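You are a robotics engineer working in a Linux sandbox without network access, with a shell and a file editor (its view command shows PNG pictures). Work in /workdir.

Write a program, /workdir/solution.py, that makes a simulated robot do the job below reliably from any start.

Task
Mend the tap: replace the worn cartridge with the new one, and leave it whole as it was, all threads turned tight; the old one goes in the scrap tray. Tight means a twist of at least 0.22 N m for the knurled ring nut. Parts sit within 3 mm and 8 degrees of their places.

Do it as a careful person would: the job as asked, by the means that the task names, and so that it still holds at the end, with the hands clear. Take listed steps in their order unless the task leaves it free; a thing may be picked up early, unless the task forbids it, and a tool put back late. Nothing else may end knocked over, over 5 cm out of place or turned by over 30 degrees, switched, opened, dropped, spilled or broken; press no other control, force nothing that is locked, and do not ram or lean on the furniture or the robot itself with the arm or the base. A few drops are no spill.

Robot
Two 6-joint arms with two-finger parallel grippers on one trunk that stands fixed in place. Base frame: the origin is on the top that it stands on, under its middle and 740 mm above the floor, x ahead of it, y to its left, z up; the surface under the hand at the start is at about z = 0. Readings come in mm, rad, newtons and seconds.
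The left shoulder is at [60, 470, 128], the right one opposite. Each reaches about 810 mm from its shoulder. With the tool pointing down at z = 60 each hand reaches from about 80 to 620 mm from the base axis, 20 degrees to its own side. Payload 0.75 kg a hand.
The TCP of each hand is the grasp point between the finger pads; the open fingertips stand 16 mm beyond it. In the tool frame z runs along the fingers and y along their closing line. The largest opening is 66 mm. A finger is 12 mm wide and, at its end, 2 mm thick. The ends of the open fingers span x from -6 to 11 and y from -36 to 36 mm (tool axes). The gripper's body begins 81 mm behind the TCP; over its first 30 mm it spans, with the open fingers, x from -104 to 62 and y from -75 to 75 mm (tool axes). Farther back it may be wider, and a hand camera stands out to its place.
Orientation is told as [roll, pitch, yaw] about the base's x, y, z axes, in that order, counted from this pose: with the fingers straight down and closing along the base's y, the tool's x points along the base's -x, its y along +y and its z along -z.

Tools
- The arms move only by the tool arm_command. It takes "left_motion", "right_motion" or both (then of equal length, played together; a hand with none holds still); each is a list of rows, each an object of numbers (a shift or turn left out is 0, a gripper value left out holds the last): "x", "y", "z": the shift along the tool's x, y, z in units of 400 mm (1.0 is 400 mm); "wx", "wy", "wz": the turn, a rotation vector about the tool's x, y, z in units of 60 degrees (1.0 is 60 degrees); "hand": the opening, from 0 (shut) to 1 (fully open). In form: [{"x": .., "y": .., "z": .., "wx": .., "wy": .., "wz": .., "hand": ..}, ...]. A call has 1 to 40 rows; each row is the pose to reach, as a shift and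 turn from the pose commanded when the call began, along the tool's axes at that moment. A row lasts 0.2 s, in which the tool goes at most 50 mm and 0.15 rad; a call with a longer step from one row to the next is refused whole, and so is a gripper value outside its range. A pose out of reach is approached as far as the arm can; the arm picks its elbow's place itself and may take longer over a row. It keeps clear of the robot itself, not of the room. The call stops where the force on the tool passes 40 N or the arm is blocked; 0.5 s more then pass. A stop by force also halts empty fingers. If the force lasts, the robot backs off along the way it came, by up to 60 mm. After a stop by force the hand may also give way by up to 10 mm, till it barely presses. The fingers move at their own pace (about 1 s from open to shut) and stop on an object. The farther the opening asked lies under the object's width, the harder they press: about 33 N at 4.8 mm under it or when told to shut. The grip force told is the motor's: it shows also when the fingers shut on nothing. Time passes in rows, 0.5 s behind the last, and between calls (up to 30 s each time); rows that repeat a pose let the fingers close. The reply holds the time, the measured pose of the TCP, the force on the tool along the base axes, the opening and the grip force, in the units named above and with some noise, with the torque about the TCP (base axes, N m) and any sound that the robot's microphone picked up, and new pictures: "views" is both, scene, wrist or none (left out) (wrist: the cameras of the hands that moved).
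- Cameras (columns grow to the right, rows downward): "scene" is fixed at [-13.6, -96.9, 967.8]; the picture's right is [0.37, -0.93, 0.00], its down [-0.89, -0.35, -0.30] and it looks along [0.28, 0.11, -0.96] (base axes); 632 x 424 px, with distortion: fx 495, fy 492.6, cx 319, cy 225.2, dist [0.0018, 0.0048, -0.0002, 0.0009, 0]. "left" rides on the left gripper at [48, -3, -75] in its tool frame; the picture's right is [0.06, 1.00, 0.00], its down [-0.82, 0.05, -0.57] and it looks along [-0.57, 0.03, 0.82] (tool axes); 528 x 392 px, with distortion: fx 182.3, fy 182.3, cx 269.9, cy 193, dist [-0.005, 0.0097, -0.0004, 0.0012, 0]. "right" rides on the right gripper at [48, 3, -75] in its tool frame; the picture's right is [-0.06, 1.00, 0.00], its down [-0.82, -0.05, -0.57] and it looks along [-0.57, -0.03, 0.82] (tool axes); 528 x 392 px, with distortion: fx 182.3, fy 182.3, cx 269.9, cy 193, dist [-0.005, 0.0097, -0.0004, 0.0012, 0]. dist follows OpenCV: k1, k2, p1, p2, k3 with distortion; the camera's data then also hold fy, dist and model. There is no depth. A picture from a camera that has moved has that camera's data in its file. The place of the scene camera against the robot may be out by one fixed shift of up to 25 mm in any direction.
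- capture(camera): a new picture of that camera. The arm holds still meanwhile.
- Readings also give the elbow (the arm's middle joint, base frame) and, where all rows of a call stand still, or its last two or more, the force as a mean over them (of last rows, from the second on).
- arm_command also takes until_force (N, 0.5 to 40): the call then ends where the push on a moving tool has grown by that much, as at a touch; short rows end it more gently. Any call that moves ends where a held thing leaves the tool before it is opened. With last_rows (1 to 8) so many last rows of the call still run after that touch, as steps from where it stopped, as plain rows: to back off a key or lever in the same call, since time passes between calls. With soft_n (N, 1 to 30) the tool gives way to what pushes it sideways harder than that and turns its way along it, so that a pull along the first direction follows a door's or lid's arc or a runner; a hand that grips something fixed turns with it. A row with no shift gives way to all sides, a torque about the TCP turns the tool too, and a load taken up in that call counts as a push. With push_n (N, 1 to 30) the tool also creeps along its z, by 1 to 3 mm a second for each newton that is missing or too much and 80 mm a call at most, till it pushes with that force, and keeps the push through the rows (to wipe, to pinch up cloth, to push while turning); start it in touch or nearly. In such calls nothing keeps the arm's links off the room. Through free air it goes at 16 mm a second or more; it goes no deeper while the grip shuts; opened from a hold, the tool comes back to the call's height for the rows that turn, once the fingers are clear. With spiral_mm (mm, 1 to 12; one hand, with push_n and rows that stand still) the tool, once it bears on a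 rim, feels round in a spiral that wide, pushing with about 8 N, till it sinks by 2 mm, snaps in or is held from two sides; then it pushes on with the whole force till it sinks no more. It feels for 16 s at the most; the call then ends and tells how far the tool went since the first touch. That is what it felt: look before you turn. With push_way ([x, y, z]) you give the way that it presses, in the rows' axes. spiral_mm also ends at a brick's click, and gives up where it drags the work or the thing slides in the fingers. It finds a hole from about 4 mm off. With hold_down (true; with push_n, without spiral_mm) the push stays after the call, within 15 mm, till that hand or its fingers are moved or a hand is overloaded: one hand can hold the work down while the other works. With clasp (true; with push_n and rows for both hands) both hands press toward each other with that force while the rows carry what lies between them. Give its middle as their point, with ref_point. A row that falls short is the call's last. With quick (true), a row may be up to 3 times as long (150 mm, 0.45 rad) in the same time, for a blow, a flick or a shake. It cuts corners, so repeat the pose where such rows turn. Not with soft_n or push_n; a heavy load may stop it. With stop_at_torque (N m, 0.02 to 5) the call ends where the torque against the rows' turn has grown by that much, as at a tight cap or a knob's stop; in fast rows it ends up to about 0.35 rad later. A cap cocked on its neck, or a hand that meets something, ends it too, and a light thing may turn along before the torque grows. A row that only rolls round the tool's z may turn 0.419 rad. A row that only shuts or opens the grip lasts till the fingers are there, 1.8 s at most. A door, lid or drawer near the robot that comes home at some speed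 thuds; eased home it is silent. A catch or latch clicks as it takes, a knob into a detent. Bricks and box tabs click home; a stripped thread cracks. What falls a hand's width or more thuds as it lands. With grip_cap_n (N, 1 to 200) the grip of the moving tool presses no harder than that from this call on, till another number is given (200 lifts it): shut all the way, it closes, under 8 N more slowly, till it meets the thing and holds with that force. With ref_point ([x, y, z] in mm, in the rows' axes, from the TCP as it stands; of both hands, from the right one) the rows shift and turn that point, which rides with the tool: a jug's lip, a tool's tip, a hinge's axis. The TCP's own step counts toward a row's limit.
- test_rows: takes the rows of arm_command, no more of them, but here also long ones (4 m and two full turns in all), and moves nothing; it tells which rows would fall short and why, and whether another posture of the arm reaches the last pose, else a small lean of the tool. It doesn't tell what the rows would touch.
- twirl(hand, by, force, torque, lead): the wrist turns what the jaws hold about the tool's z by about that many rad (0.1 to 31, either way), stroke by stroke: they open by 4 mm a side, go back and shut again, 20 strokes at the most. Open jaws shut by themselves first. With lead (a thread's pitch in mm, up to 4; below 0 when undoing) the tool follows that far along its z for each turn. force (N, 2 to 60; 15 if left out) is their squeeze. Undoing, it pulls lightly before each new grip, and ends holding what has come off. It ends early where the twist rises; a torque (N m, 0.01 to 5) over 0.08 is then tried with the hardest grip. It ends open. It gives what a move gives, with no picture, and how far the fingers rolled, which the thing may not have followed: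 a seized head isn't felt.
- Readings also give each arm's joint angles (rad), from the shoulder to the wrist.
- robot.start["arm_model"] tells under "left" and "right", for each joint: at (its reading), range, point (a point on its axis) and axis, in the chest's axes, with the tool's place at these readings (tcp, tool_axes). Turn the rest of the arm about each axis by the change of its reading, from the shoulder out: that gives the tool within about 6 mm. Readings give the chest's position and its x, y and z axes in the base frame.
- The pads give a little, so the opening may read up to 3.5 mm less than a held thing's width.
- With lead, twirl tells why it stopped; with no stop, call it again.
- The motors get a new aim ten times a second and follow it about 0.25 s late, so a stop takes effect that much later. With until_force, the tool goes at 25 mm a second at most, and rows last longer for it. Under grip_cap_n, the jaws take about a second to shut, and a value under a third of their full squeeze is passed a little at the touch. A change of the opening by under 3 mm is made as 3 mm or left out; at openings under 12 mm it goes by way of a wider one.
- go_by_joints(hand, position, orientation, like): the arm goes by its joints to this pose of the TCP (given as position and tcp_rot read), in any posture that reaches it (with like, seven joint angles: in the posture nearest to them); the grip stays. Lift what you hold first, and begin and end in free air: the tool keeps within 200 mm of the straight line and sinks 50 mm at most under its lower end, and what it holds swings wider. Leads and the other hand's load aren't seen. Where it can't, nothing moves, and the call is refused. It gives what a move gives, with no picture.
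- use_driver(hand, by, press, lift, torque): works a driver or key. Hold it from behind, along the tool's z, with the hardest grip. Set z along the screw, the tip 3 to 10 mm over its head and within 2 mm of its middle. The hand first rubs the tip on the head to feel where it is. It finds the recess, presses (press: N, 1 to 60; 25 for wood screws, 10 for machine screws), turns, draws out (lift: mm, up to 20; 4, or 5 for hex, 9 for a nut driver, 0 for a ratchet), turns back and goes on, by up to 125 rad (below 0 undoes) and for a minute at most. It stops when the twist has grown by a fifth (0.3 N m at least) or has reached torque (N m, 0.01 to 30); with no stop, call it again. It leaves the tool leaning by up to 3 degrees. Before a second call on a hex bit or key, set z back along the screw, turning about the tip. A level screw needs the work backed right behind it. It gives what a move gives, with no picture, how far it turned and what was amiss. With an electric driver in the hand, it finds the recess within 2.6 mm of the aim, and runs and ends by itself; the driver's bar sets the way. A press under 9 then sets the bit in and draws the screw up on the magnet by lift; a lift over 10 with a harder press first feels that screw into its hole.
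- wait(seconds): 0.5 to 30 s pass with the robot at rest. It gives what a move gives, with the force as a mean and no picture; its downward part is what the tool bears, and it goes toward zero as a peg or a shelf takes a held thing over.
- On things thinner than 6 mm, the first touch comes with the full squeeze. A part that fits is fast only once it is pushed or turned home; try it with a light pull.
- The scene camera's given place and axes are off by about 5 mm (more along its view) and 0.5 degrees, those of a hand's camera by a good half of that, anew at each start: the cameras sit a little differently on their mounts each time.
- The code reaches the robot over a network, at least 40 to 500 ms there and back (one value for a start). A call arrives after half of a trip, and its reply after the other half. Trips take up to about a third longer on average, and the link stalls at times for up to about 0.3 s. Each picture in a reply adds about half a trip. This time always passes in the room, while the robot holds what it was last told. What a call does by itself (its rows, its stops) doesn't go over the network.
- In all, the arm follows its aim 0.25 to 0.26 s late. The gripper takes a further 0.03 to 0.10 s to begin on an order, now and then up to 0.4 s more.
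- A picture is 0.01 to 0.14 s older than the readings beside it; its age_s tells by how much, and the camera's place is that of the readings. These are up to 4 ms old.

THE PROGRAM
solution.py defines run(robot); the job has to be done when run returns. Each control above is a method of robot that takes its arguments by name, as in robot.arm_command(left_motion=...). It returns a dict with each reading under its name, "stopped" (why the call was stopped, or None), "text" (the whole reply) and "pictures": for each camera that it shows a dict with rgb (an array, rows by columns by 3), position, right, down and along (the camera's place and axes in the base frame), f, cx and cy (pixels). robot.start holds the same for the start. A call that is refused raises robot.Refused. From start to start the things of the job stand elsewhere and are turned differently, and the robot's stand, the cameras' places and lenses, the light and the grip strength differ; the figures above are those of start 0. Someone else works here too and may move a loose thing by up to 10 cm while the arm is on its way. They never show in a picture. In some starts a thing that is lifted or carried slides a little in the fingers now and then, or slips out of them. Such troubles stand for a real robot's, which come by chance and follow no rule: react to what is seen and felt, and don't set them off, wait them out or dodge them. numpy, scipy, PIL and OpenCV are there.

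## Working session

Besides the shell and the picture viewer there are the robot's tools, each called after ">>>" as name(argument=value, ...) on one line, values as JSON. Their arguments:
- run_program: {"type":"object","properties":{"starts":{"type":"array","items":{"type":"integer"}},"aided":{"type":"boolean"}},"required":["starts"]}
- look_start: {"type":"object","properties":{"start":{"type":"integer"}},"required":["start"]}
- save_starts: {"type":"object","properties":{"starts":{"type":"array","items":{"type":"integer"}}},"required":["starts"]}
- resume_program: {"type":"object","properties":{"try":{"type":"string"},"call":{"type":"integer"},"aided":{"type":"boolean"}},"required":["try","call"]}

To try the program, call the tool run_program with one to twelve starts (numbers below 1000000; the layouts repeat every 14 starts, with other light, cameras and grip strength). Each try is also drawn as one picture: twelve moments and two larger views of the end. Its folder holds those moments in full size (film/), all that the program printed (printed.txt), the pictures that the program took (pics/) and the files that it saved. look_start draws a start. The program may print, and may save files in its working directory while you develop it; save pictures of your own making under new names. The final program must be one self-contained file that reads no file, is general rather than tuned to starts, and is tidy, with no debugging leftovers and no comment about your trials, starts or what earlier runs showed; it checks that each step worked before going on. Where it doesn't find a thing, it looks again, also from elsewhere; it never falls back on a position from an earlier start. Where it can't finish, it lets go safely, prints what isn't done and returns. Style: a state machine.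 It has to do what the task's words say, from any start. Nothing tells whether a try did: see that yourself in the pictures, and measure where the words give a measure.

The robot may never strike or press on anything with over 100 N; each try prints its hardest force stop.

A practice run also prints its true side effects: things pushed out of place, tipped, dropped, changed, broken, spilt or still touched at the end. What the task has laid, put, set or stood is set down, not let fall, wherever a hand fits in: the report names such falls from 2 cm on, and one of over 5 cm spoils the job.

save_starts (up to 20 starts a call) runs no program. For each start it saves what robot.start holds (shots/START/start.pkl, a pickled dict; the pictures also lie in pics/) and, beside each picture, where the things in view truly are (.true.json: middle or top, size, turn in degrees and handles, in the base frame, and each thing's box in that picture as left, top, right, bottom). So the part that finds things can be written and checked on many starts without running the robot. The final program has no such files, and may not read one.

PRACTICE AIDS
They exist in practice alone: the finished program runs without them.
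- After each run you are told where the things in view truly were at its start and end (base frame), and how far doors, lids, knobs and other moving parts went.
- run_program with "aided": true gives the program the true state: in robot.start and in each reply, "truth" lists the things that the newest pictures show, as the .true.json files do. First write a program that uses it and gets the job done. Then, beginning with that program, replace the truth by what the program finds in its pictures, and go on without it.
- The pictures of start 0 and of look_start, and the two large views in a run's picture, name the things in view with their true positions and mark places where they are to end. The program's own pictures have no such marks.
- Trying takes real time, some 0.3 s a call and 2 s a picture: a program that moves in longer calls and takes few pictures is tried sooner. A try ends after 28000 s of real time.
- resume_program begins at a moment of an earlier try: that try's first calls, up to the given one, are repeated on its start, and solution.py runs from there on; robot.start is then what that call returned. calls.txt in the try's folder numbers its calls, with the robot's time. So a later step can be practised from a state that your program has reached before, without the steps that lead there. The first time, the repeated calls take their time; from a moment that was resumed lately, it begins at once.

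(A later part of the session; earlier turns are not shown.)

```bash
cd /workdir && cat src/e_arm.py
```

```text
# ---------------------------------------------------------------- the arms

JOINTS = [0, 1, 3, 4, 5, 6]
PLAY = np.array([3.0, 11.0, 7.0, 3.0, 3.0, 3.0]) * 1e-3
STIFFNESS = 2.6e5  # N mm a radian, of the shoulder and the elbow
ROLL_RANGE = 2.85


class Trouble(Exception):
    """A step did not work."""


class Miss(Trouble):
    """The fingers did not find a part as it was seen."""


class Chain:
    """The kinematics of one arm."""

    def __init__(self, start, side):
        model = start["arm_model"][side]
        chest = pose(start["chest position"], np.array(start["chest axes"]).T)
        u, _, vt = np.linalg.svd(np.array(model["tool_axes"]).T)
        self.rest = chest @ pose(model["tcp"], u @ vt)
        self.at = np.array(model["at"], float)[JOINTS]
        self.limits = np.array(model["range"], float)[JOINTS]
        self.points = carry(chest, np.array(model["point"])[JOINTS])
        self.axes = np.array(model["axis"])[JOINTS] @ chest[:3, :3].T
        self.axes /= np.linalg.norm(self.axes, axis=1)[:, None]
        self.shoulder, elbow, wrist = self.points[[1, 2, 4]]
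        self.span = norm(elbow - self.shoulder) + norm(wrist - elbow)
        self.hand_length = norm(self.rest[:3, 3] - wrist)

    def forward(self, joints):
        """The tool's pose and the Jacobian."""
        frame, points, axes = np.eye(4), [], []
        for point, axis, angle in zip(self.points, self.axes, joints - self.at):
            points.append(carry(frame, point))
            axes.append(frame[:3, :3] @ axis)
            rotation = turn(axis * angle)
            frame = frame @ pose(point - rotation @ point, rotation)
        tool, axes = frame @ self.rest, np.array(axes)
        return tool, np.vstack([np.cross(axes, tool[:3, 3] - np.array(points)).T, axes.T])

    def solve(self, goal):
        """The joint angles for a pose with the fingers pointing more or less down; None if there are none."""
        joints = self.at.copy()
        joints[0] += wrap(self.bearing(goal) - self.bearing(self.rest)) * self.axes[0, 2]
        for _ in range(30):
            tool, jacobian = self.forward(joints)
            twist = turn_of(tool[:3, :3].T @ goal[:3, :3])[2]
            if abs(twist) > 0.5:
                joints[5] += twist * (jacobian[3:, 5] @ tool[:3, 2])
                continue
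            change = np.linalg.lstsq(jacobian, gap_between(tool, goal), rcond=None)[0]
            joints += change / max(1, np.abs(change).max() / 0.3)
            if np.abs(change).max() < 1e-5:
                joints[5] = wrap(joints[5])
                return joints
        return None

    def bearing(self, tool):
        return heading(tool[:3, 3] - self.shoulder)

    def roll_of(self, tool):
        return wrap(yaw_of_hand(tool) - self.bearing(tool))

    def distance(self, points):
        return np.linalg.norm((points - self.shoulder)[..., :2], axis=-1)

    def ceiling(self, points):
        """The greatest height of the TCP over points with the fingers down and the elbow still bent."""
        return self.shoulder[2] - self.hand_length + np.sqrt(np.maximum((self.span - 12) ** 2 - self.distance(points) ** 2, 0))

    def reaches(self, points, height):
        return (self.distance(points) > 140) & (self.ceiling(points) > height)

    def allows(self, tool):
        """Whether the arm can stand at a pose with the wrist bent and no joint near the end of its range."""
        joints = self.solve(tool)
        return joints is not None and joints[4] > 0.4 and np.abs(joints[:, None] - self.limits).min() > 0.15 and \
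            bool(np.all((joints > self.limits[:, 0]) & (joints < self.limits[:, 1])))

    def path(self, start, goal, pace):
        """Poses along a straight move that turns the way round that the wrist allows."""
        shift, roll = goal[:3, 3] - start[:3, 3], self.roll_of(goal) - self.roll_of(start)

        def spin(t):
            return wrap(self.bearing(pose(start[:3, 3] + t * shift)) - self.bearing(start)) + t * roll

        lean = turn_of(turn(-spin(1) * UP) @ goal[:3, :3] @ start[:3, :3].T)
        rate = np.abs(np.diff([spin(t) for t in np.linspace(0, 1, 21)])).max() * 20 + norm(lean)
        count = int(np.ceil(max(norm(shift) / pace, rate / 0.125, 0.01)))
        return [pose(start[:3, 3] + t * shift, turn(spin(t) * UP) @ turn(t * lean) @ start[:3, :3])
                for t in np.cumsum([0, 0.5] + [1] * (count - 1) + [0.5]) / count]


class Link:
    """The robot's controls and its newest readings."""

    def __init__(self, robot):
        self.robot = robot
        self.readings = dict(robot.start)
        self.snapped = False

    def call(self, control, **arguments):
        reply = getattr(self.robot, control)(**arguments)
        self.readings.update(reply)
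        self.snapped |= any(line.startswith("heard") and "snap" in line for line in reply.get("text", "").splitlines())
        return reply


class Arm:
    """One arm.  Its poses are true ones, as far as its errors have been measured."""

    def __init__(self, link, side):
        self.link, self.side = link, side
        self.chain = Chain(link.robot.start, side)
        self.offsets, self.camera_tilt, self.slack = np.zeros(6), np.zeros(2), np.zeros(6)
        self.part, self.grasp, self.width = None, None, 0.0
        picture = Picture(link.robot.start["pictures"][side])
        self.stated_mount = inverse(self.reading) @ picture.place
        self.mount = fit_mount(picture, self.stated_mount, self.gap)

    def value(self, name):
        return np.array(self.link.readings[f"{self.side}_{name}"], float)

    @property
    def joints(self):
        return self.value("joint angles")[JOINTS]

    @property
    def gap(self):
        return float(self.value("finger_gap"))

    @property
    def reading(self):
        rotation = Rotation.from_euler("xyz", self.value("tcp_rot")).as_matrix() @ FINGERS_DOWN
        return pose(self.value("position"), rotation)

    @property
    def tool(self):
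        return self.reading @ self.error(self.joints, self.offsets)

    @property
    def load(self):
        """The pose of the part in the hand."""
        return self.tool @ self.grasp

    def error(self, joints, offsets):
        """The tool's true pose in the frame that is read."""
        return inverse(self.chain.forward(joints)[0]) @ self.chain.forward(joints + offsets)[0]

    def camera(self, tilt):
        """The camera's pose on the hand."""
        return nudge(np.r_[0, 0, 0, tilt, 0]) @ (self.stated_mount if self.mount is None else self.mount)

    def send(self, shifts, opening=None, **options):
        """Plays rows given as shifts and turns along the tool's axes; tells whether a stop that was asked for came."""
        rows = [dict(zip(("x", "y", "z", "wx", "wy", "wz"), map(float, np.r_[x[:3] / 400, x[3:] / (60 * DEG)])))
                for x in np.asarray(shifts, float)]
        if opening is not None:
            rows[0]["hand"] = float(np.clip(opening / OPEN, 0, 1))
        stopped = self.link.call("arm_command", **{f"{self.side}_motion": rows}, **options)["stopped"]
        if stopped:
            self.slack = np.zeros(6)
        if self.part and (self.gap < self.width - 7 or "left the tool" in (stopped or "")):
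            raise Trouble(f"the {self.part.name} slipped in the fingers")
        if stopped and ("limit" in stopped or not {"until_force", "stop_at_torque", "push_n"} & set(options)):
            raise Trouble(f"the {self.side} arm {stopped}")
        return bool(stopped)

    def follow(self, path):
        """Moves along a list of poses from the present one, leading each joint by the play that friction gives it."""
        joints, slack = self.joints, self.slack
        jacobian = self.chain.forward(joints)[1]
        aims = [moved(path[0], jacobian @ slack)]
        for before, frame in zip(path, path[1:]):
            change = np.linalg.lstsq(jacobian, gap_between(before, frame), rcond=None)[0]
            joints, slack = joints + change, np.clip(slack + 2 * change, -PLAY, PLAY)
            jacobian = self.chain.forward(joints)[1]
            stride = gap_between(aims[-1], moved(frame, jacobian @ slack))
            count = int(max(norm(stride[:3]) / 49, norm(stride[3:]) / 0.147)) + 1
            aims += [moved(aims[-1], stride * (k + 1) / count) for k in range(count)]
        while len(aims) > 1:
            shifts = [gap_between(np.eye(4), inverse(aims[0]) @ aim) for aim in aims[1:19]]
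            self.send(shifts)
            aims = aims[len(shifts):]
        self.slack = slack
        if apart(self.reading, path[-1]) > 40:
            raise Trouble(f"the {self.side} arm fell short of its goal")

    def go(self, *goals, pace=40.0):
        """Moves in straight lines through some poses."""
        path = [self.reading]
        for goal in goals:
            joints = self.chain.solve(goal)
            error = self.error(self.joints if joints is None else joints, self.offsets)
            path += self.chain.path(path[-1], goal @ inverse(error), pace)[1:]
        self.follow(path)

    def step(self, change, pace=10.0, **options):
        """Makes a small shift and turn, allowing for the play of the joints."""
        before, jacobian = self.reading, self.chain.forward(self.joints)[1]
        wanted = np.linalg.solve(self.chain.forward(self.joints + self.offsets)[1], change)
        asked = wanted + np.clip(np.abs(wanted) / 1.5e-3, 0, 1) * (np.sign(wanted) * PLAY - self.slack)
        x = (jacobian @ asked).reshape(2, 3) @ before[:3, :3]
        count = int(np.clip(np.ceil(max(norm(x[0]) / pace, norm(x[1]) / 0.1)), 1, 40))
        if self.send([x.ravel() * (k + 1) / count for k in range(count)], **options):
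            return True
        done = np.linalg.solve(jacobian, gap_between(before, self.reading))
        self.slack = np.clip(self.slack + asked - done, -PLAY, PLAY)
        return False

    def settle(self, goal, side=1.3, height=2.0, lean=1.0, tries=5):
        """Steps to a pose till the TCP is within so many mm of it, and the lean within so many degrees.  What is
        nearly right is left alone, as the joints stick and jump in small moves.  It eases off what it bears on."""
        for _ in range(tries):
            miss = gap_between(self.tool, goal)
            if miss[2] < 0 and self.value("contact_force")[2] > 16:
                self.shift(UP)
                return
            errors = np.array([norm(miss[:2]) / side, abs(miss[2]) / height, norm(miss[3:5]) / DEG / lean, abs(miss[5]) / DEG / 1.5])
            if errors.max() < 1:
                return
            self.step(miss * np.repeat(errors > [0, 0.7, 0.8, 0.7], [2, 1, 2, 1]))

    def shift(self, way, pace=10.0, **options):
        return self.step(np.r_[way, 0, 0, 0], pace, **options)

    def roll(self, angle, pace=0.4, **options):
        """Turns about the tool's z: a positive angle is clockwise from above."""
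        count = int(np.clip(np.ceil(abs(angle) / pace), 1, 40))
        angle = np.clip(angle, -count * pace, count * pace)
        return self.send([(0, 0, 0, 0, 0, angle * (k + 1) / count) for k in range(count)], **options)

    def press(self, force, way, depth):
        """Pushes along a way till a force is felt, something snaps or the hand has sunk by depth; then eases off.
        The soft joints are wound up just as that force bends them, which keeps the hand from straying sideways."""
        start, bend = self.reading, self.chain.forward(self.joints)[1][:3].T @ way / STIFFNESS
        wound, sunk = max(-self.value("contact_force") @ way - 5, 0), 0.0
        aim = start @ self.error(self.joints, wound * bend)
        for count in range(16):
            felt = -self.value("contact_force") @ way
            before, sunk = sunk, (self.reading - start)[:3, 3] @ way
            over = felt > force or sunk > depth or self.link.snapped or count == 15
            wound = 0 if over else wound + np.clip(force + 2 - felt, 3, 7) * (sunk - before < 2.5)
            goal = pose(sunk * way) @ start @ self.error(self.joints, wound * bend)
            change, aim = gap_between(np.eye(4), inverse(aim) @ goal), goal
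            self.send([change * share for share in (0.3, 0.65, 1, 1)])
            if over:
                return

    def open(self, gap=OPEN):
        self.part = None
        self.send([np.zeros(6)], gap)

    def close_on(self, part, frame):
        """Grips a part that is at a known pose."""
        grasp = inverse(self.tool) @ frame
        width = part.height if abs(grasp[1, 2]) > 0.7 else 2 * part.radius
        self.send([np.zeros(6)], 0)
        if not -5 < self.gap - width < 1.5:
            raise Miss(f"the fingers did not close on the {part.name}")
        self.part, self.grasp, self.width = part, inverse(self.tool) @ frame, self.gap
        self.grasp[1, 3] -= carry(self.grasp, part.middle)[1]

    def look(self, screens=()):
        """A view through the hand's camera, taken at rest.  It shows anew how the part sits in the fingers."""
        self.send([np.zeros(6)], views="wrist")
        picture = Picture(self.link.readings["pictures"][self.side])
        if self.mount is None and self.gap > OPEN - 2:
            self.mount = fit_mount(picture, self.stated_mount, self.gap)
        view = View(picture, self.tool @ self.camera(self.camera_tilt), self.tool, self.gap)
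        view.arm, view.joints, view.reading, view.screens = self, self.joints, self.reading, list(screens)
        if self.part:
            fit = find_held(view, self.part, self.grasp)
            if fit.score > 0.35:
                self.grasp = inverse(view.tool) @ fit.pose
            view.screens.append((self.part, self.load))
        return view


def calibrate(arms, tap, sightings):
    """Fits the arms' joint offsets and camera tilts, and the tap's place, to (view, fit) sightings of the tap."""

    def tap_at(x):
        return upright(tap[:3, 3] * [1, 1, 0] + np.r_[x[0], x[1], 0], heading(tap[:3, 0]) + x[2] * DEG)

    def misses(x):
        errors = dict(zip(arms, x[3:].reshape(-1, 8) * DEG))
        out = [x[3:] / np.tile([1, 1, 1, 2.5, 1.5, 3, 0.5, 0.5], len(arms))]
        for view, fit in sightings:
            arm = view.arm
            seen = view.reading @ arm.error(view.joints, errors[arm][:6]) @ arm.camera(errors[arm][6:]) @ fit.frame
            miss = gap_between(seen @ pose(120 * UP), tap_at(x) @ pose(120 * UP))
            out.append(miss / np.repeat([1.0, 0.25 * DEG], 3) / max(1, norm(fit.frame[:3, 3]) / 280) ** 2)
        return np.concatenate(out)

    x = least_squares(misses, np.zeros(3 + 8 * len(arms)), loss="soft_l1", f_scale=2.0).x
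    for arm, errors in zip(arms, x[3:].reshape(-1, 8) * DEG):
        arm.offsets, arm.camera_tilt = errors[:6], errors[6:]
    return tap_at(x)
```

```bash
cd /workdir && cat src/f_bench.py
```

```text
# ---------------------------------------------------------------- the bench

def hand_points(gap=OPEN):
    """Points on the outside of the fingers and the gripper's body, in the tool frame."""
    points = [(x, y, -81) for x in (-104, -62, -20, 20, 62) for y in (-75, -38, 0, 38, 75)]
    points += [(62, 0, -65), (35, 0, -65)] + [(x, y, -200) for x in (-50, 50) for y in (-50, 50)]
    for up in (0, 12, 25, 40, 60, 80):
        points += [(x, side * y, 16 - up) for side in (-1, 1) for x in (-6 - 0.15 * up, 11 + 0.25 * up)
                   for y in (gap / 2, gap / 2 + 3 + 0.4 * up)]
    return np.array(points, float)


def hand_way(gap=OPEN):
    """Points of the room that the hand needs to come and go along its fingers."""
    points = hand_points(gap)
    points[points[:, 2] <= -65] *= [1.08, 1.08, 1]
    return np.concatenate([points - back * UP for back in (0, 30, 60, 90)])


def over_table(tool, gap=OPEN):
    """By how much the hand keeps off the table; the farther from the TCP, the less surely its place is known."""
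    points = hand_points(gap)
    return float((carry(tool, points)[:, 2] + 1.5 - 0.08 * np.linalg.norm(points - 16 * UP, axis=1)).min())


def posts_of(shape, frame):
    """Upright posts (x, y, radius, top) that cover a shape."""
    x, y, radius, bottom, top = shape.solids.T
    middles, half = carry(frame, np.c_[x, y, (bottom + top) / 2]), (top - bottom) / 2
    sine, cosine = np.sin(lean_of(frame)), np.cos(lean_of(frame))
    return np.c_[middles[:, :2], np.hypot(radius, half * sine), middles[:, 2] + half * cosine + radius * sine]


def beside(points, posts):
    """How far each point lies to the side of each post."""
    return np.linalg.norm(points[..., None, :2] - posts[:, :2], axis=-1) - posts[:, 2]


def clearance(points, posts):
    """The least distance between some points and some posts; over all but the leading axes of the points."""
    return np.maximum(beside(points, posts), points[..., None, 2] - posts[:, 3]).min((-1, -2))


def hand_on(frame, height, yaw, ahead=0.0):
    """The tool pose with the fingers down the axis of a thing at frame, and the TCP that high over its foot."""
    return frame @ hand_down(height * UP, yaw - heading(frame[:3, 0])) @ pose((-ahead, 0, 0))


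def backed(tool, distance):
    return tool @ pose(-distance * UP)


def knees(heights):
    """A few indices such that straight lines between them keep over the heights, and close to them."""
    kept = [0]
    while kept[-1] < len(heights) - 1:
        first = kept[-1]
        for last in range(len(heights) - 1, first, -1):
            over = np.linspace(heights[first], heights[last], last - first + 1) - heights[first:last + 1]
            if over.min() > -2 and over.max() < 25:
                break
        kept.append(last)
    return kept


TRAY = Shape(None, [(x, y, 12, 0, 30) for x in np.linspace(-57, 57, 7) for y in np.linspace(-47, 47, 6)
                    if abs(x) > 50 or abs(y) > 40])
FOOT = Shape(None, [(x, y, 25, 0, 8) for x in (-60, -38, 0, 38, 60) for y in (-28, 0, 28) if abs(x) < 50 or y == 0])


class Bench:
    """What is known of the things on the table, and where that leaves room for a hand."""

    def __init__(self, arms):
        self.parts = self.worn, self.new, self.nut, self.shroud, self.lever = tap_parts()
        self.stack = [self.worn, self.nut, self.shroud, self.lever]
        self.tap, self.tray, self.loose, self.views = None, None, {}, []
        self.lever_turn, self.hand_yaw = 0.0, 0.0
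        self.fixtures = [(0, 0, 55, 50), (-10, 0, 30, 900)]
        self.shoulders = [arm.chain.shoulder for arm in arms]
        for x, y, _ in self.shoulders:
            self.fixtures += [(x, y, 120, 35), (x, y, 62, 190)]
        self.open = np.any([arm.chain.reaches(TABLE_CELLS, 100) for arm in arms], 0)
        self.open &= beside(TABLE_CELLS, np.array(self.fixtures)).min(-1) > 10

    def note_leaflet(self, edge):
        for x, y, _ in edge:
            self.fixtures += [(x + depth, y, 12, 20 + 2 * depth) for depth in range(10, 140, 20)]
            self.open &= (TABLE_CELLS[..., 0] < x) | (np.abs(TABLE_CELLS[..., 1] - y) > 12)

    def cells_for(self, part, near, reach, not_at=()):
        """The cells of the open table within reach of a point, but for those where another thing stands."""
        cells = self.open & cells_near(near, reach) & ~cells_near(self.tap[:3, 3], 36)
        for place in list(not_at) + [carry(frame, other.middle) for other, frame in self.loose.items() if other is not part]:
            cells &= ~cells_near(place, 30)
        return cells

    def find(self, views, part, near, reach, least=0.5, tumbled=False, not_at=()):
        """The fit of a part on those cells; None if none has the least score."""
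        fit = find_part(views, part, self.cells_for(part, near, reach, not_at), tumbled)
        return fit if fit and fit.score > least else None

    def seat(self, part, rise=0.0):
        return self.tap @ upright((part.seat + rise) * UP, self.lever_turn * part.has_handle)

    def top(self):
        return max([NECK_TOP] + [part.seat + part.height for part in self.stack])

    def in_tray(self, point):
        return self.tray is not None and bool(np.all(np.abs(carry(inverse(self.tray), point)) < (58, 48, 40)))

    def things(self):
        """The (shape, pose) of the tap's pieces and the loose parts."""
        pieces = [] if self.tap is None else [(shape, self.tap @ at) for shape, at in tap_pieces(self.stack)]
        return pieces + list(self.loose.items())

    def posts(self, but=None):
        things = self.things() + [(FOOT, self.tap), (TRAY, self.tray)]
        return np.vstack([self.fixtures] + [posts_of(shape, frame) for shape, frame in things
                                            if shape is not but and frame is not None])

    def rooms(self, tools, points, but=None):
        """How much room points that ride with the tool have at each of some poses."""
        posts = self.posts(but)
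        return np.array([clearance(carry(tool, points), posts) for tool in tools])

    def review(self, view):
        """Keeps a new view, and finds again the parts that it shows to have been moved."""
        self.views = self.views[:3] + self.views[3:][-2:] + [view]
        for part, frame in list(self.loose.items()):
            if frame[2, 2] > 0.9 and view.without(part).share(carry(frame, part.face), TABLE) > 0.7:
                fit = self.find([view], part, frame[:3, 3], 130)
                if fit:
                    self.loose[part] = fit.pose
                    view.screens = [(shape, fit.pose if shape is part else at) for shape, at in view.screens]

    def bare(self, points):
        """Which points were bare table when they were last seen."""
        out = np.zeros(points.shape[:-1], bool)
        for view in self.views:
            out = np.where(view.shows(points), view.colour(points, TABLE) > 0.4, out)
        return out

    def route(self, arm, goal):
        """Poses that take the hand over the things in between to a goal; None if there is no way.  What it holds
        is kept low."""
        start, posts, points = arm.tool, self.posts(), hand_points(arm.gap)
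        margin = 12 if arm.part else 16
        if arm.part:
            points = np.r_[points, carry(arm.grasp, arm.part.shell)]
        for end in (start, goal):
            room = np.maximum(beside(carry(end, points), posts), carry(end, points)[:, 2:] - posts[:, 3]).min(0)
            posts[:, 2] -= np.where(posts[:, 3] > 160, np.maximum(margin + 1 - room, 0), 0)
        floor = 0 if arm.part else min(start[2, 3], goal[2, 3])

        def leg(first, last):
            frames = np.array(arm.chain.path(first, last, 8))
            frames[:, 2, 3] = 0
            needs = []
            for frame in frames:
                placed = carry(frame, points)
                tops = np.where(beside(placed, posts) < margin, posts[:, 3], 4).max(1)
                needs.append(max(floor, (tops + margin - placed[:, 2]).max()))
            frames[:, 2, 3] = ndimage.maximum_filter1d(needs, 3)
            if any(frame[2, 3] > max(min(arm.chain.ceiling(frame[:3, 3]), 340), start[2, 3], goal[2, 3]) for frame in frames):
                return None
            return list(frames[knees(frames[:, 2, 3])])

        def detours():
            yield []
            for distance, share, way in grid([70, 140], [0.5, 0, 1], np.arange(8) * np.pi / 4):
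                via = start[:3, 3] + share * (goal[:3, 3] - start[:3, 3]) + distance * along(way)
                if arm.chain.reaches(via, 200) and via[0] > min(100, start[0, 3], goal[0, 3]):
                    bearing = heading(via - arm.chain.shoulder)
                    yield [hand_down(via, bearing + arm.chain.roll_of(end)) for end in (start, goal)]

        rise, fall = ([hand_down(end[:3, 3], yaw_of_hand(end))] * (lean_of(end) > 20 * DEG and apart(start, goal) > 60)
                      for end in (start, goal))
        for detour in detours():
            way = [start] + rise + detour + fall + [goal]
            stops = []
            for first, last in zip(way, way[1:]):
                more = leg(first, last)
                if more is None:
                    break
                stops += more
            else:
                stops = [start] + stops + [goal]
                if not arm.part:
                    stops[1][2, 3], stops[-2][2, 3] = max(stops[1][2, 3], start[2, 3]), max(stops[-2][2, 3], goal[2, 3])
                return [stop for before, stop in zip(stops, stops[1:]) if apart(before, stop) > 1]
        return None

    def best_pose(self, arm, tools, merits, points, but=None, least=3.0):
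        """Of some tool poses, the one that the arm can take with the most merit and room; None if there is none."""
        rooms = self.rooms(tools, points, but)
        for k in np.argsort(-np.asarray(merits) - np.minimum(rooms, 22)):
            roll = ROLL_RANGE - 0.1 - 0.7 * lean_of(tools[k])
            if rooms[k] > least and abs(arm.chain.roll_of(tools[k])) < roll and arm.chain.allows(tools[k]):
                return tools[k]
        return None

    def viewpoints(self, arm, point, heights, backs):
        """Up to three tool poses, well apart in yaw, from which the camera sees a point.  They are at one of some
        heights over it and drawn back by one of some distances; the first that is named is liked best."""
        bearing, chosen = heading(point - arm.chain.shoulder), []
        height, back, roll = grid(heights, backs, steps(2.6, 0.2)).T
        tools = np.array([hand_down(point + up * UP, bearing + yaw) @ pose((x, 0, 0)) for up, x, yaw in zip(height, back, roll)])
        merits = -0.2 * np.abs(height - heights[0]) - 0.2 * np.abs(back - backs[0]) - np.abs(roll)
        reached = arm.chain.reaches(tools[:, :3, 3], tools[:, 2, 3] + 10)
        for shape, frame in self.things() if point[2] < 50 else ():
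            if shape not in self.loose:
                points = carry(inverse(frame), point + spots(20, 15, 6))
                merits -= [60 * hidden(points, carry(inverse(frame) @ tool, arm.stated_mount[:3, 3]), shape.solids).mean() for tool in tools]
        for _ in range(3):
            nearest = np.min([1.8 * reached] + [np.abs(wrap(bearing + roll - yaw_of_hand(tool))) for tool in chosen], 0)
            tool = self.best_pose(arm, tools[nearest > 0.5], (merits + 25 * nearest)[nearest > 0.5], hand_points(), least=15)
            chosen += [] if tool is None else [tool]
        return chosen

    def view_yaw(self, arm):
        """The hand's yaw for work at the tap: from behind the spout the camera sees the most of it."""
        askew = steps(np.pi, 5 * DEG)
        tools = [hand_on(self.tap, self.top() + 40, heading(self.tap[:3, 0]) + each) for each in askew]
        tool = self.best_pose(arm, tools, -40 * np.abs(askew), hand_points(), least=10)
        if tool is None:
            raise Trouble("the hand can't get at the tap")
        return yaw_of_hand(tool)

    def stroke(self, arm):
        """The ends of the longest range of the wrist's roll in which the hand turns freely over the tap."""
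        rolls = steps(2.7, 0.1)
        tools = [hand_on(self.tap, self.nut.seat + self.nut.grip, arm.chain.bearing(self.tap) + roll) for roll in rolls]
        posts = np.array(self.fixtures)
        ranges, _ = ndimage.label([clearance(carry(tool, hand_points()), posts) > 10 for tool in tools])
        free = rolls[ranges == np.r_[0, np.bincount(ranges)[1:]].argmax()]
        return free.min(), free.max()

    def mounting(self, arm, height, yaw):
        """The tool pose at which the part in the hand is on the tap's axis, with its foot at a height."""
        onto = self.seat(arm.part, height - arm.part.seat)
        if not arm.part.has_handle:
            onto = level_with(upright((0, 0, 0), yaw - yaw_of_hand(arm.tool)) @ arm.load, onto)
        return onto @ inverse(arm.grasp)

    def can_mount(self, arm):
        """Whether the part sits well enough in the hand to be put on the tap."""
        part, tool = arm.part, self.mounting(arm, self.top() + 20, self.hand_yaw)
        off, _, height = carry(inverse(arm.grasp), np.zeros(3)) @ turn(heading(arm.grasp[0, :3]) * UP)
        most_off, most_lean = (3, 3.5 * DEG) if part is self.nut else (8, 14 * DEG)
        return (abs(off) < most_off and abs(height - part.grip) < 9 and -arm.grasp[2, 2] > np.cos(most_lean)
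                and abs(arm.chain.roll_of(tool)) < ROLL_RANGE and arm.chain.allows(tool)
                and clearance(carry(tool, hand_points()), np.array(self.fixtures)) > 5)

    def grip(self, arm, part, frame):
        """The tool pose for taking a standing part with the fingers along its axis; None if there is none.  The
        lever and the shroud are best taken so that they go back on the tap turned as they were."""
        own, seated = heading(frame[:3, 0]), heading(self.seat(part)[:3, 0])
        if part.has_handle:
            turns = grid([0, 180], steps(40, 10)).sum(1) * DEG
            roll = wrap(turns + seated - arm.chain.bearing(self.tap))
            yaws, merits = own + turns, -15 * np.abs(wrap(turns)) - 60 * (np.abs(roll) > ROLL_RANGE - 0.1)
        else:
            turns = steps(180, 10) * DEG
            yaws = own + turns + self.hand_yaw - seated
            merits = 18 * (part is self.shroud) * (turns == 0) - 2 * np.abs(wrap(yaws - yaw_of_hand(arm.tool)))
        return self.best_grip(arm, part, [hand_on(frame, part.grip, yaw, 0 if part is self.nut else 1.5) for yaw in yaws], merits)

    def any_grip(self, arm, part, frame):
        """The tool pose for taking a part however it lies; None if there is none.  One that is on its side or its
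        head is taken with a leaning hand, so that leaning the other way will turn it up."""
        tool = self.grip(arm, part, frame) if frame[2, 2] > 0.6 else None
        if tool is not None:
            return tool
        handle, axis, tools, merits = frame[:3, 0] * part.has_handle, frame[:3, 2], [], []
        for lean in grid(steps(48, 6), steps(48, 6), [0]):
            way = turn(lean * DEG) @ -UP
            crooked = np.arccos(np.clip(-way @ axis, -1, 1)) / DEG
            across, lengthwise = np.cross(way, axis), axis - way * (way @ axis)
            for closing in [across, -across] + [lengthwise, -lengthwise] * bool(abs(crooked - 90) < 5 and part.squat):
                if norm(lean) < 50 and norm(closing) > 0.05 and abs(closing @ handle) < 0.65 * norm(closing):
                    closing = closing / norm(closing)
                    tools.append(pose(carry(frame, part.middle), np.c_[np.cross(closing, way), closing, way])
                                 @ pose((-2.5, 0, -7 - 5 * abs(closing @ axis))))
                    merits.append(-0.3 * norm(lean) - 2 * abs(wrap(yaw_of_hand(tools[-1]) - yaw_of_hand(arm.tool)))
                                  - max(crooked, 50) * (part is not self.worn) - 25 * abs(closing @ axis)
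                                  - 60 * (crooked > 100 and way @ handle > 0.05))
        return self.best_grip(arm, part, tools, np.array(merits))

    def best_grip(self, arm, part, tools, merits):
        """The best of some grips, each raised a little if it is too near the table."""
        lifts = np.array([max(-over_table(tool), 0) for tool in tools])
        fair = [k for k, tool in enumerate(tools) if lifts[k] < 7 and arm.chain.reaches(tool[:3, 3], 110)]
        return self.best_pose(arm, [pose(lifts[k] * UP) @ tools[k] for k in fair], (merits - lifts)[fair], hand_way(), part, -3.0)

    def placing(self, arm, spot, room=18.0):
        """The tool pose at which the part in the hand touches a spot; None if there is no room.  The hand leans so
        as to stand the part up or, if that is too far, to lay it on its side."""
        part, way = arm.part, np.cross(arm.grasp[:3, 2], -UP)
        crooked = np.arccos(np.clip(-arm.grasp[2, 2], -1, 1)) / DEG
        tilt = 0 if crooked < (55 if part is self.worn else 100) else 180 if crooked > 155 else 60 if part.has_handle else 90
        for lean in np.linspace(np.clip(crooked - tilt, -56, 56) * DEG, 0, 20):
            rotation = FINGERS_DOWN @ turn(way / (norm(way) + 1e-9) * lean)
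            tool = part.resting(rotation @ arm.grasp[:3, :3]) @ inverse(arm.grasp)
            if abs(lean) < 8 * DEG or over_table(tool, arm.gap + 8) > 0:
                break
        yaws = yaw_of_hand(arm.tool) + steps(np.pi, 15 * DEG)
        tools = [upright(spot, yaw) @ tool for yaw in yaws]
        merits = -4 * np.abs(wrap(yaws - yaw_of_hand(arm.tool)))
        if part.has_handle:
            merits -= [15 * abs(wrap(heading((each @ arm.grasp)[:3, 0]) - heading(self.tap[:3, 0]))) for each in tools]
        points = np.r_[hand_way(arm.gap + 16), carry(arm.grasp, part.shell)]
        return self.best_pose(arm, tools, merits, points, least=0.0 if self.in_tray(spot) else room)

    def free_spots(self, arms, near):
        """Bare places with room round them that each of these arms reaches, the best first.  What both of the
        robot's arms reach is kept free for handing things over."""
        cells = grid(np.arange(40, 520, 15.0), np.arange(-500, 501, 15.0), [0.0])
        cells = cells[np.all([arm.chain.reaches(cells, 150) & (arm.chain.distance(cells) > 220) for arm in arms], 0)]
        posts, shared = self.posts(), np.max([np.linalg.norm((cells - each)[:, :2], axis=1) for each in self.shoulders], 0)
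        rooms, headrooms = (beside(cells, some).min(1) for some in (posts, posts[posts[:, 3] > 110]))
        costs = np.linalg.norm((cells - near)[:, :2], axis=1) - 2.5 * np.minimum(rooms, 80) - np.minimum(headrooms, 130)
        costs += np.clip(640 - shared, 0, 60) * 1.5 * (len(set(arms)) == 1)
        cells = cells[[k for k in np.argsort(costs) if rooms[k] > 36 and not self.in_tray(cells[k])][:500]]
        return cells[self.bare(cells[:, None] + np.concatenate([spots(r, 0, 10) for r in (12, 30, 45)])).mean(1) > 0.95]
```

```bash
cd /workdir && sed -n 1,340p src/g_job.py
```

```text
# ---------------------------------------------------------------- the worker

class Worker:
    """The moves and looks that the steps of the job are made of.  main is the arm that works at the tap."""

    def __init__(self, robot):
        self.link = Link(robot)
        self.arms = [Arm(self.link, side) for side in ("left", "right")]
        self.bench = Bench(self.arms)
        self.arm = self.main = None
        self.sightings, self.scene_shift, self.fallen = [], np.zeros(3), set()

    def travel(self, goal, arm=None):
        arm = arm or self.arm
        way = [goal] if self.bench.tap is None else self.bench.route(arm, goal)
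        if way is None:
            raise Trouble("there is no free way for the hand")
        arm.go(*way, pace=30 if arm.part else 45)

    def stand_aside(self, arm):
        side = np.sign(arm.chain.shoulder[1])
        goal = hand_down((220, 330 * side, 300), -side * np.pi / 2)
        if norm(gap_between(arm.tool, goal)[:3]) > 30:
            self.travel(goal, arm)

    def use(self, arm):
        if self.arm not in (None, arm):
            self.stand_aside(self.arm)
        self.arm = arm

    def measure(self, arm, tools):
        """Looks at the tap from some poses, and fits the arms' errors and the tap's place to all that has been seen."""
        bench = self.bench
        self.use(arm)
        for tool in tools:
            self.travel(tool)
            view, pieces = arm.look(), tap_pieces(bench.stack)
            fit = fit_tap(view, bench.stack, bench.tap)
            fit = fit and view.fit(pieces, fit.pose, view.tool, [3, 3, 3, 1, 1, 1.5])
            if fit and fit.share() > 0.6:
                self.sightings.append((view, fit))
                bench.tap = calibrate(self.arms, bench.tap, self.sightings)

    def scene_view(self):
        picture = Picture(self.link.call("capture", camera="scene")["pictures"]["scene"])
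        view = View(picture, pose(self.scene_shift) @ picture.place)
        view.screens = self.bench.things()
        return view

    def look(self):
        view = self.arm.look(self.bench.things())
        self.bench.review(view)
        return view

    def views_over(self, point, heights, backs):
        """Views of a point of the table from several sides."""
        point = point * [1, 1, 0]
        for arm in sorted(self.arms, key=lambda each: each.chain.distance(point) - 60 * (each is self.arm)):
            tools = self.bench.viewpoints(arm, point, heights, backs) if arm.chain.reaches(point, 100) else []
            if tools:
                self.use(arm)
                for tool in tools:
                    if self.bench.route(arm, tool) is not None:
                        self.travel(tool)
                        yield self.look()
                return

    def views_round(self, place):
        """Views of the table from more and more places, beginning near a point."""
        yield from self.views_over(place, [215], [0, 50])
        for arm in self.arms:
            self.stand_aside(arm)
        yield self.scene_view()
        for point in sorted(grid([330, 150], [-280, -90, 90, 280], [0.0]), key=lambda each: norm(each - place)):
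            yield from self.views_over(point, [215], [0, 50])

    def sight_tap(self, view, stack):
        """Corrects the tap's pose by a view from close by."""
        fit = fit_tap(view, stack, self.bench.tap)
        if fit:
            self.bench.tap = fit.pose

    def view_top(self):
        """Looks at the tap from above; gives the fit of its topmost part, or None if that isn't there."""
        bench, part = self.bench, self.bench.stack[-1]
        self.use(self.main)
        if part in self.fallen:
            return self.inspect_top()
        self.travel(hand_on(bench.tap, bench.top() + 36, bench.hand_yaw))
        view = self.look()
        self.sight_tap(view, bench.stack[:-1])
        fit = find_on_tap([view], part, bench.seat(part))
        if fit.score < (0.1 if part.speckled else 0.5):
            return self.inspect_top()
        if abs(fit.rise) < 2:
            self.sight_tap(view, bench.stack)
            fit = find_on_tap([view], part, bench.seat(part))
        return fit

    def inspect_top(self):
        """The same from several sides, for a part that may hang on the tap anyhow."""
        bench, part, sights = self.bench, self.bench.stack[-1], []
        top = carry(bench.tap, bench.top() * UP)
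        sides = sorted(bench.viewpoints(self.arm, top, [52], [60, 30]), key=self.arm.chain.roll_of)
        for tool in sides + [hand_on(bench.tap, bench.top() + 52, bench.hand_yaw)]:
            self.travel(tool)
            view = self.look()
            self.sight_tap(view, bench.stack[:-1])
            sights.append((view, bench.tap))
        for view, tap in sights:
            view.place, view.tool = (bench.tap @ inverse(tap) @ frame for frame in (view.place, view.tool))
            view.screens = bench.things()
        fit = find_on_tap([view for view, _ in sights[::-1]], part, bench.seat(part))
        return fit if fit.score > (0.25 if part.speckled else 0.4) else None

    def take_hold(self, part, frame, tool):
        """Brings the open hand round a part, along its fingers, and grips it."""
        arm = self.arm
        clear = backed(tool, 22 - carry(inverse(tool) @ frame, part.shell)[:, 2].min())
        arm.go(clear, pace=20)
        arm.settle(clear, side=2.5, height=5, lean=2, tries=2)
        arm.go(backed(tool, 7), pace=20)
        arm.settle(tool)
        arm.close_on(part, frame)
        self.fallen.discard(part)

    def grip_top(self, part, fit):
        """Grips the topmost part of the tap where it has just been seen."""
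        bench = self.bench
        tool = bench.any_grip(self.arm, part, fit.pose) if fit.crooked else hand_on(fit.pose, part.grip, bench.hand_yaw, 1.5)
        if tool is None:
            raise Trouble(f"no hand can get at the {part.name}")
        if fit.crooked:
            self.travel(backed(tool, 55))
        self.take_hold(part, fit.pose, tool)

    def let_go(self):
        """Opens the fingers and draws the hand back off the part."""
        arm = self.arm
        clear = 30 - carry(arm.grasp, arm.part.shell)[:, 2].min()
        arm.open(min(OPEN, arm.width + (10 if abs(arm.tool[2, 1]) > 0.3 else 18)))
        arm.go(backed(arm.tool, clear), pace=20)
        arm.open()

    def on_tap(self):
        """The position of the foot of the part in the hand, in the tap's axes."""
        return carry(inverse(self.bench.tap), self.arm.load[:3, 3])

    def slide_to(self, height, aim=(0, 0, 0)):
        """Moves the part in the hand along the tap's axis, or at aim from it, till its foot is at a height."""
        arm, way = self.arm, np.sign(height - self.on_tap()[2])
        for _ in range(20):
            now = self.on_tap()[2]
            if (now - height) * way > -3:
                return
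            goal = level_with(arm.load, self.bench.tap @ pose(aim + (now + np.clip(height - now, -10, 10)) * UP))
            arm.step(gap_between(arm.tool, goal @ inverse(arm.grasp)), pace=4)
        raise Trouble(f"the {arm.part.name} does not slide along the tap")

    def lower_on(self, aim):
        """Lowers the part in the hand, with its foot at aim from the tap's axis, till it is stopped; gives its foot's
        height.  Short steps one way keep the joints sliding, and press only lightly on a rim."""
        arm, part, stalls = self.arm, self.arm.part, 0
        self.slide_to(part.entry + 12, aim)
        self.sight_tap(self.look(), self.bench.stack)
        for _ in range(30):
            now, tap = self.on_tap(), self.bench.tap
            if stalls > 2 or now[2] < part.seat + 1.5:
                break
            guided = now[2] < part.entry - 4
            stride = min(6, now[2] - part.seat) if guided else 2.5
            goal = tap @ pose(now + np.clip(aim - now, -3, 3) * [1, 1, 0] * (not guided) - stride * UP)
            goal = level_with(arm.load, goal) if lean_of(inverse(tap) @ arm.load) > 0.9 * DEG else pose(goal[:3, 3], arm.load[:3, :3])
            arm.step(gap_between(arm.tool, goal @ inverse(arm.grasp)))
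            stalls = stalls + 1 if now[2] - self.on_tap()[2] < 0.3 * stride else 0
        return self.on_tap()[2]

    def set_down(self, spot):
        """Lowers the part in the hand onto a spot till it is felt to touch, and lets go."""
        arm, part, tool = self.arm, self.arm.part, self.bench.placing(self.arm, spot, room=6.0)
        if tool is None:
            raise Trouble(f"there is no room for the {part.name}")
        self.travel(pose(14 * UP) @ tool)
        arm.settle(pose(9 * UP) @ tool, side=4, height=4, lean=1.5, tries=2)
        for _ in range(5):
            before = arm.tool[2, 3] - tool[2, 3]
            touched = arm.shift(-(max(before, 0) + 9) * UP, pace=3, until_force=5)
            height = arm.tool[2, 3] - tool[2, 3]
            if touched and (height < 2.5 or before - height < 0.7 and height < 15):
                break
        else:
            raise Trouble(f"the {part.name} did not come down on the table")
        frame = pose(-height * UP) @ arm.load
        self.bench.loose[part] = level_with(frame, upright(np.r_[frame[:2, 3], spot[2]])) if frame[2, 2] > 0.9 else frame
        self.let_go()

    def grip_nut(self, frame, roll):
        """Grips the ring nut on the tap, anew if it is in the hand, with the wrist rolled so far."""
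        arm, nut = self.arm, self.bench.nut
        yaw = arm.chain.bearing(frame) + roll
        if not arm.part:
            self.travel(hand_on(self.bench.tap, self.bench.top() + 30, yaw))
            return self.take_hold(nut, frame, hand_on(frame, nut.grip, yaw))
        arm.open()
        arm.roll(arm.chain.roll_of(arm.tool) - roll)
        arm.settle(hand_on(frame, nut.grip, yaw))
        arm.close_on(nut, frame)

    def lifts(self):
        """Tries with a light pull whether the nut in the hand is off its thread; leaves it lifted if it is."""
        arm, low = self.arm, self.arm.tool[2, 3]
        for _ in range(3):
            arm.shift(6 * self.bench.tap[:3, 2], pace=3)
            if arm.tool[2, 3] - low > 5:
                return True
            if arm.value("contact_force")[2] < -12:
                break
        arm.shift((low - arm.tool[2, 3] - 2) * UP, pace=3)
        return False

    def turn_tight(self, last):
        """Turns the nut in the hand on till the wrist's roll is last; tells whether it got tight before that."""
        arm = self.arm
        for _ in range(8):
            left = arm.chain.roll_of(arm.tool) - last
            if left < 0.15:
                break
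            if arm.roll(left, pace=0.07, stop_at_torque=0.15):
                twists = []
                while len(twists) < (20 if max(twists, default=0) > TWIST / 2 else 12):
                    arm.send([(0, 0, 0, 0, 0, 0.015)] * 4)
                    twists.append(arm.value("wrist_torque")[2])
                    if twists[-1] > TWIST or max(twists) > max(LEAST_TWIST, twists[-1] + 0.06):
                        break
                if max(twists) > LEAST_TWIST:
                    print(f"    the ring nut took a twist of {max(twists):.2f} N m")
                    return True
        return False


# ---------------------------------------------------------------- the job

class Job(Worker):
    """The state machine.  Each state is a method that returns the next one."""

    def __init__(self, robot):
        super().__init__(robot)
        self.part, self.done, self.last_place = None, set(), np.array([250.0, 0, 100])
        self.pushes, self.duds = Counter(), []

    def run(self):
        state, setbacks = self.survey, Counter()
        for _ in range(150):
            print(f"{self.link.readings['t']:6.0f} s  {state.__name__} {self.part.name if self.part else ''}")
            try:
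                state = state()
            except Exception as trouble:
                print(f"Setback: {trouble}")
                setbacks[state.__name__, self.part] += 1
                state = None if max(setbacks.values()) > 4 else self.doubt if isinstance(trouble, Miss) else self.recover
            if state is None:
                break
        self.withdraw()

    def survey(self):
        """Finds the tap, and measures the errors of the arms on it."""
        bench = self.bench
        for arm in self.arms:
            self.stand_aside(arm)
        scene, wrists = self.scene_view(), [arm.look() for arm in self.arms]
        afar = [(view, fit) for view in wrists for fit in [fit_tap_afresh(view, bench.stack)] if fit]
        for lead in [fit.pose for _, fit in afar] + [box for _, box in find_boxes(scene, 120, 100, 8, SLATE, 4)]:
            foot = lead[:3, 3] * [1, 1, 0]
            arm = min(self.arms, key=lambda each: each.chain.distance(foot))
            if not arm.chain.reaches(foot, 230) or norm(foot) < 100:
                continue
            self.use(arm)
            across = min((heading(lead[:3, 0]) + side * np.pi / 2 for side in (-1, 1)),
                         key=lambda yaw: abs(arm.chain.roll_of(hand_down(foot, yaw))))
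            arm.go(hand_down(foot + min(260, arm.chain.ceiling(foot)) * UP, across))
            view = arm.look()
            fit = fit_tap_afresh(view, bench.stack)
            if fit:
                break
        else:
            raise Trouble("the tap is not found")
        self.sightings = [(view, fit)]
        bench.tap = calibrate(self.arms, fit.pose, self.sightings)
        self.sightings += [(far, seen) for far, seen in afar if apart(seen.pose, fit.pose) < 80]
        bench.hand_yaw, bearing = bench.view_yaw(arm), arm.chain.bearing(bench.tap)
        rolls = sorted(np.clip([-1.8, 0, 1.8], *bench.stroke(arm)), key=lambda roll: -abs(wrap(bench.hand_yaw - bearing) - roll))
        self.measure(arm, [hand_on(bench.tap, 215, yaw) for yaw in (bearing + rolls[0], bearing + rolls[1], bench.hand_yaw)])
        other = next(each for each in self.arms if each is not arm)
        bearing = other.chain.bearing(bench.tap)
        while not other.chain.reaches(foot, 225):
            foot = foot - 20 * along(bearing)
        self.measure(other, [hand_down(foot + 215 * UP, bearing + roll) for roll in (-0.7, 0.7)])
        for view in wrists:
            view.tool = view.reading @ view.arm.error(view.joints, view.arm.offsets)
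            view.place = view.tool @ view.arm.camera(view.arm.camera_tilt)
        frames = shifted(bench.tap, grid(steps(42, 2), steps(42, 2), [0.0]))
        self.scene_shift = bench.tap[:3, 3] - scene.best_of(tap_pieces(bench.stack), bench.tap, frames, 1.5)[:3, 3]
        scene.place = pose(self.scene_shift) @ scene.place
        self.main, bench.views = arm, wrists + [scene]
        return self.take_stock

    def take_stock(self):
        """Notes where the other things are, and how the lever stands."""
        bench = self.bench
        for view in bench.views:
            view.screens = bench.things()
        bench.note_leaflet(find_leaflet(bench.views[-1]))
        fits = [fit for fit in (bench.find([view], bench.new, self.last_place, 400, 0.3) for view in bench.views) if fit]
        if fits:
            bench.loose[bench.new] = upright(max(fits, key=lambda fit: fit.score).pose[:3, 3] * [1, 1, 0])
        bench.tray = find_tray(*bench.views)
        fit = self.view_top()
        if fit:
            bench.lever_turn = wrap(heading(fit.pose[:3, 0]) - heading(bench.tap[:3, 0]))
        return self.choose

    def choose(self):
        """Picks the part to deal with next, and what to do with it."""
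        bench = self.bench
        for self.part in bench.parts:
            if self.part not in bench.stack and self.part not in bench.loose:
                return self.search
        if bench.tray is None:
            return self.search_tray
        for self.part, frame in bench.loose.items():
            if self.part is not bench.worn and (self.part in self.fallen or frame[2, 2] < 0.9):
                return self.fetch
        self.part = next((part for part in bench.parts if part not in self.done), None)
        if self.part is None:
            return None
        if bench.stack and bench.stack[-1] not in (self.done | {self.part}) - {bench.worn}:
            self.part = bench.stack[-1]
            return self.unscrew if self.part is bench.nut else self.take_off
```

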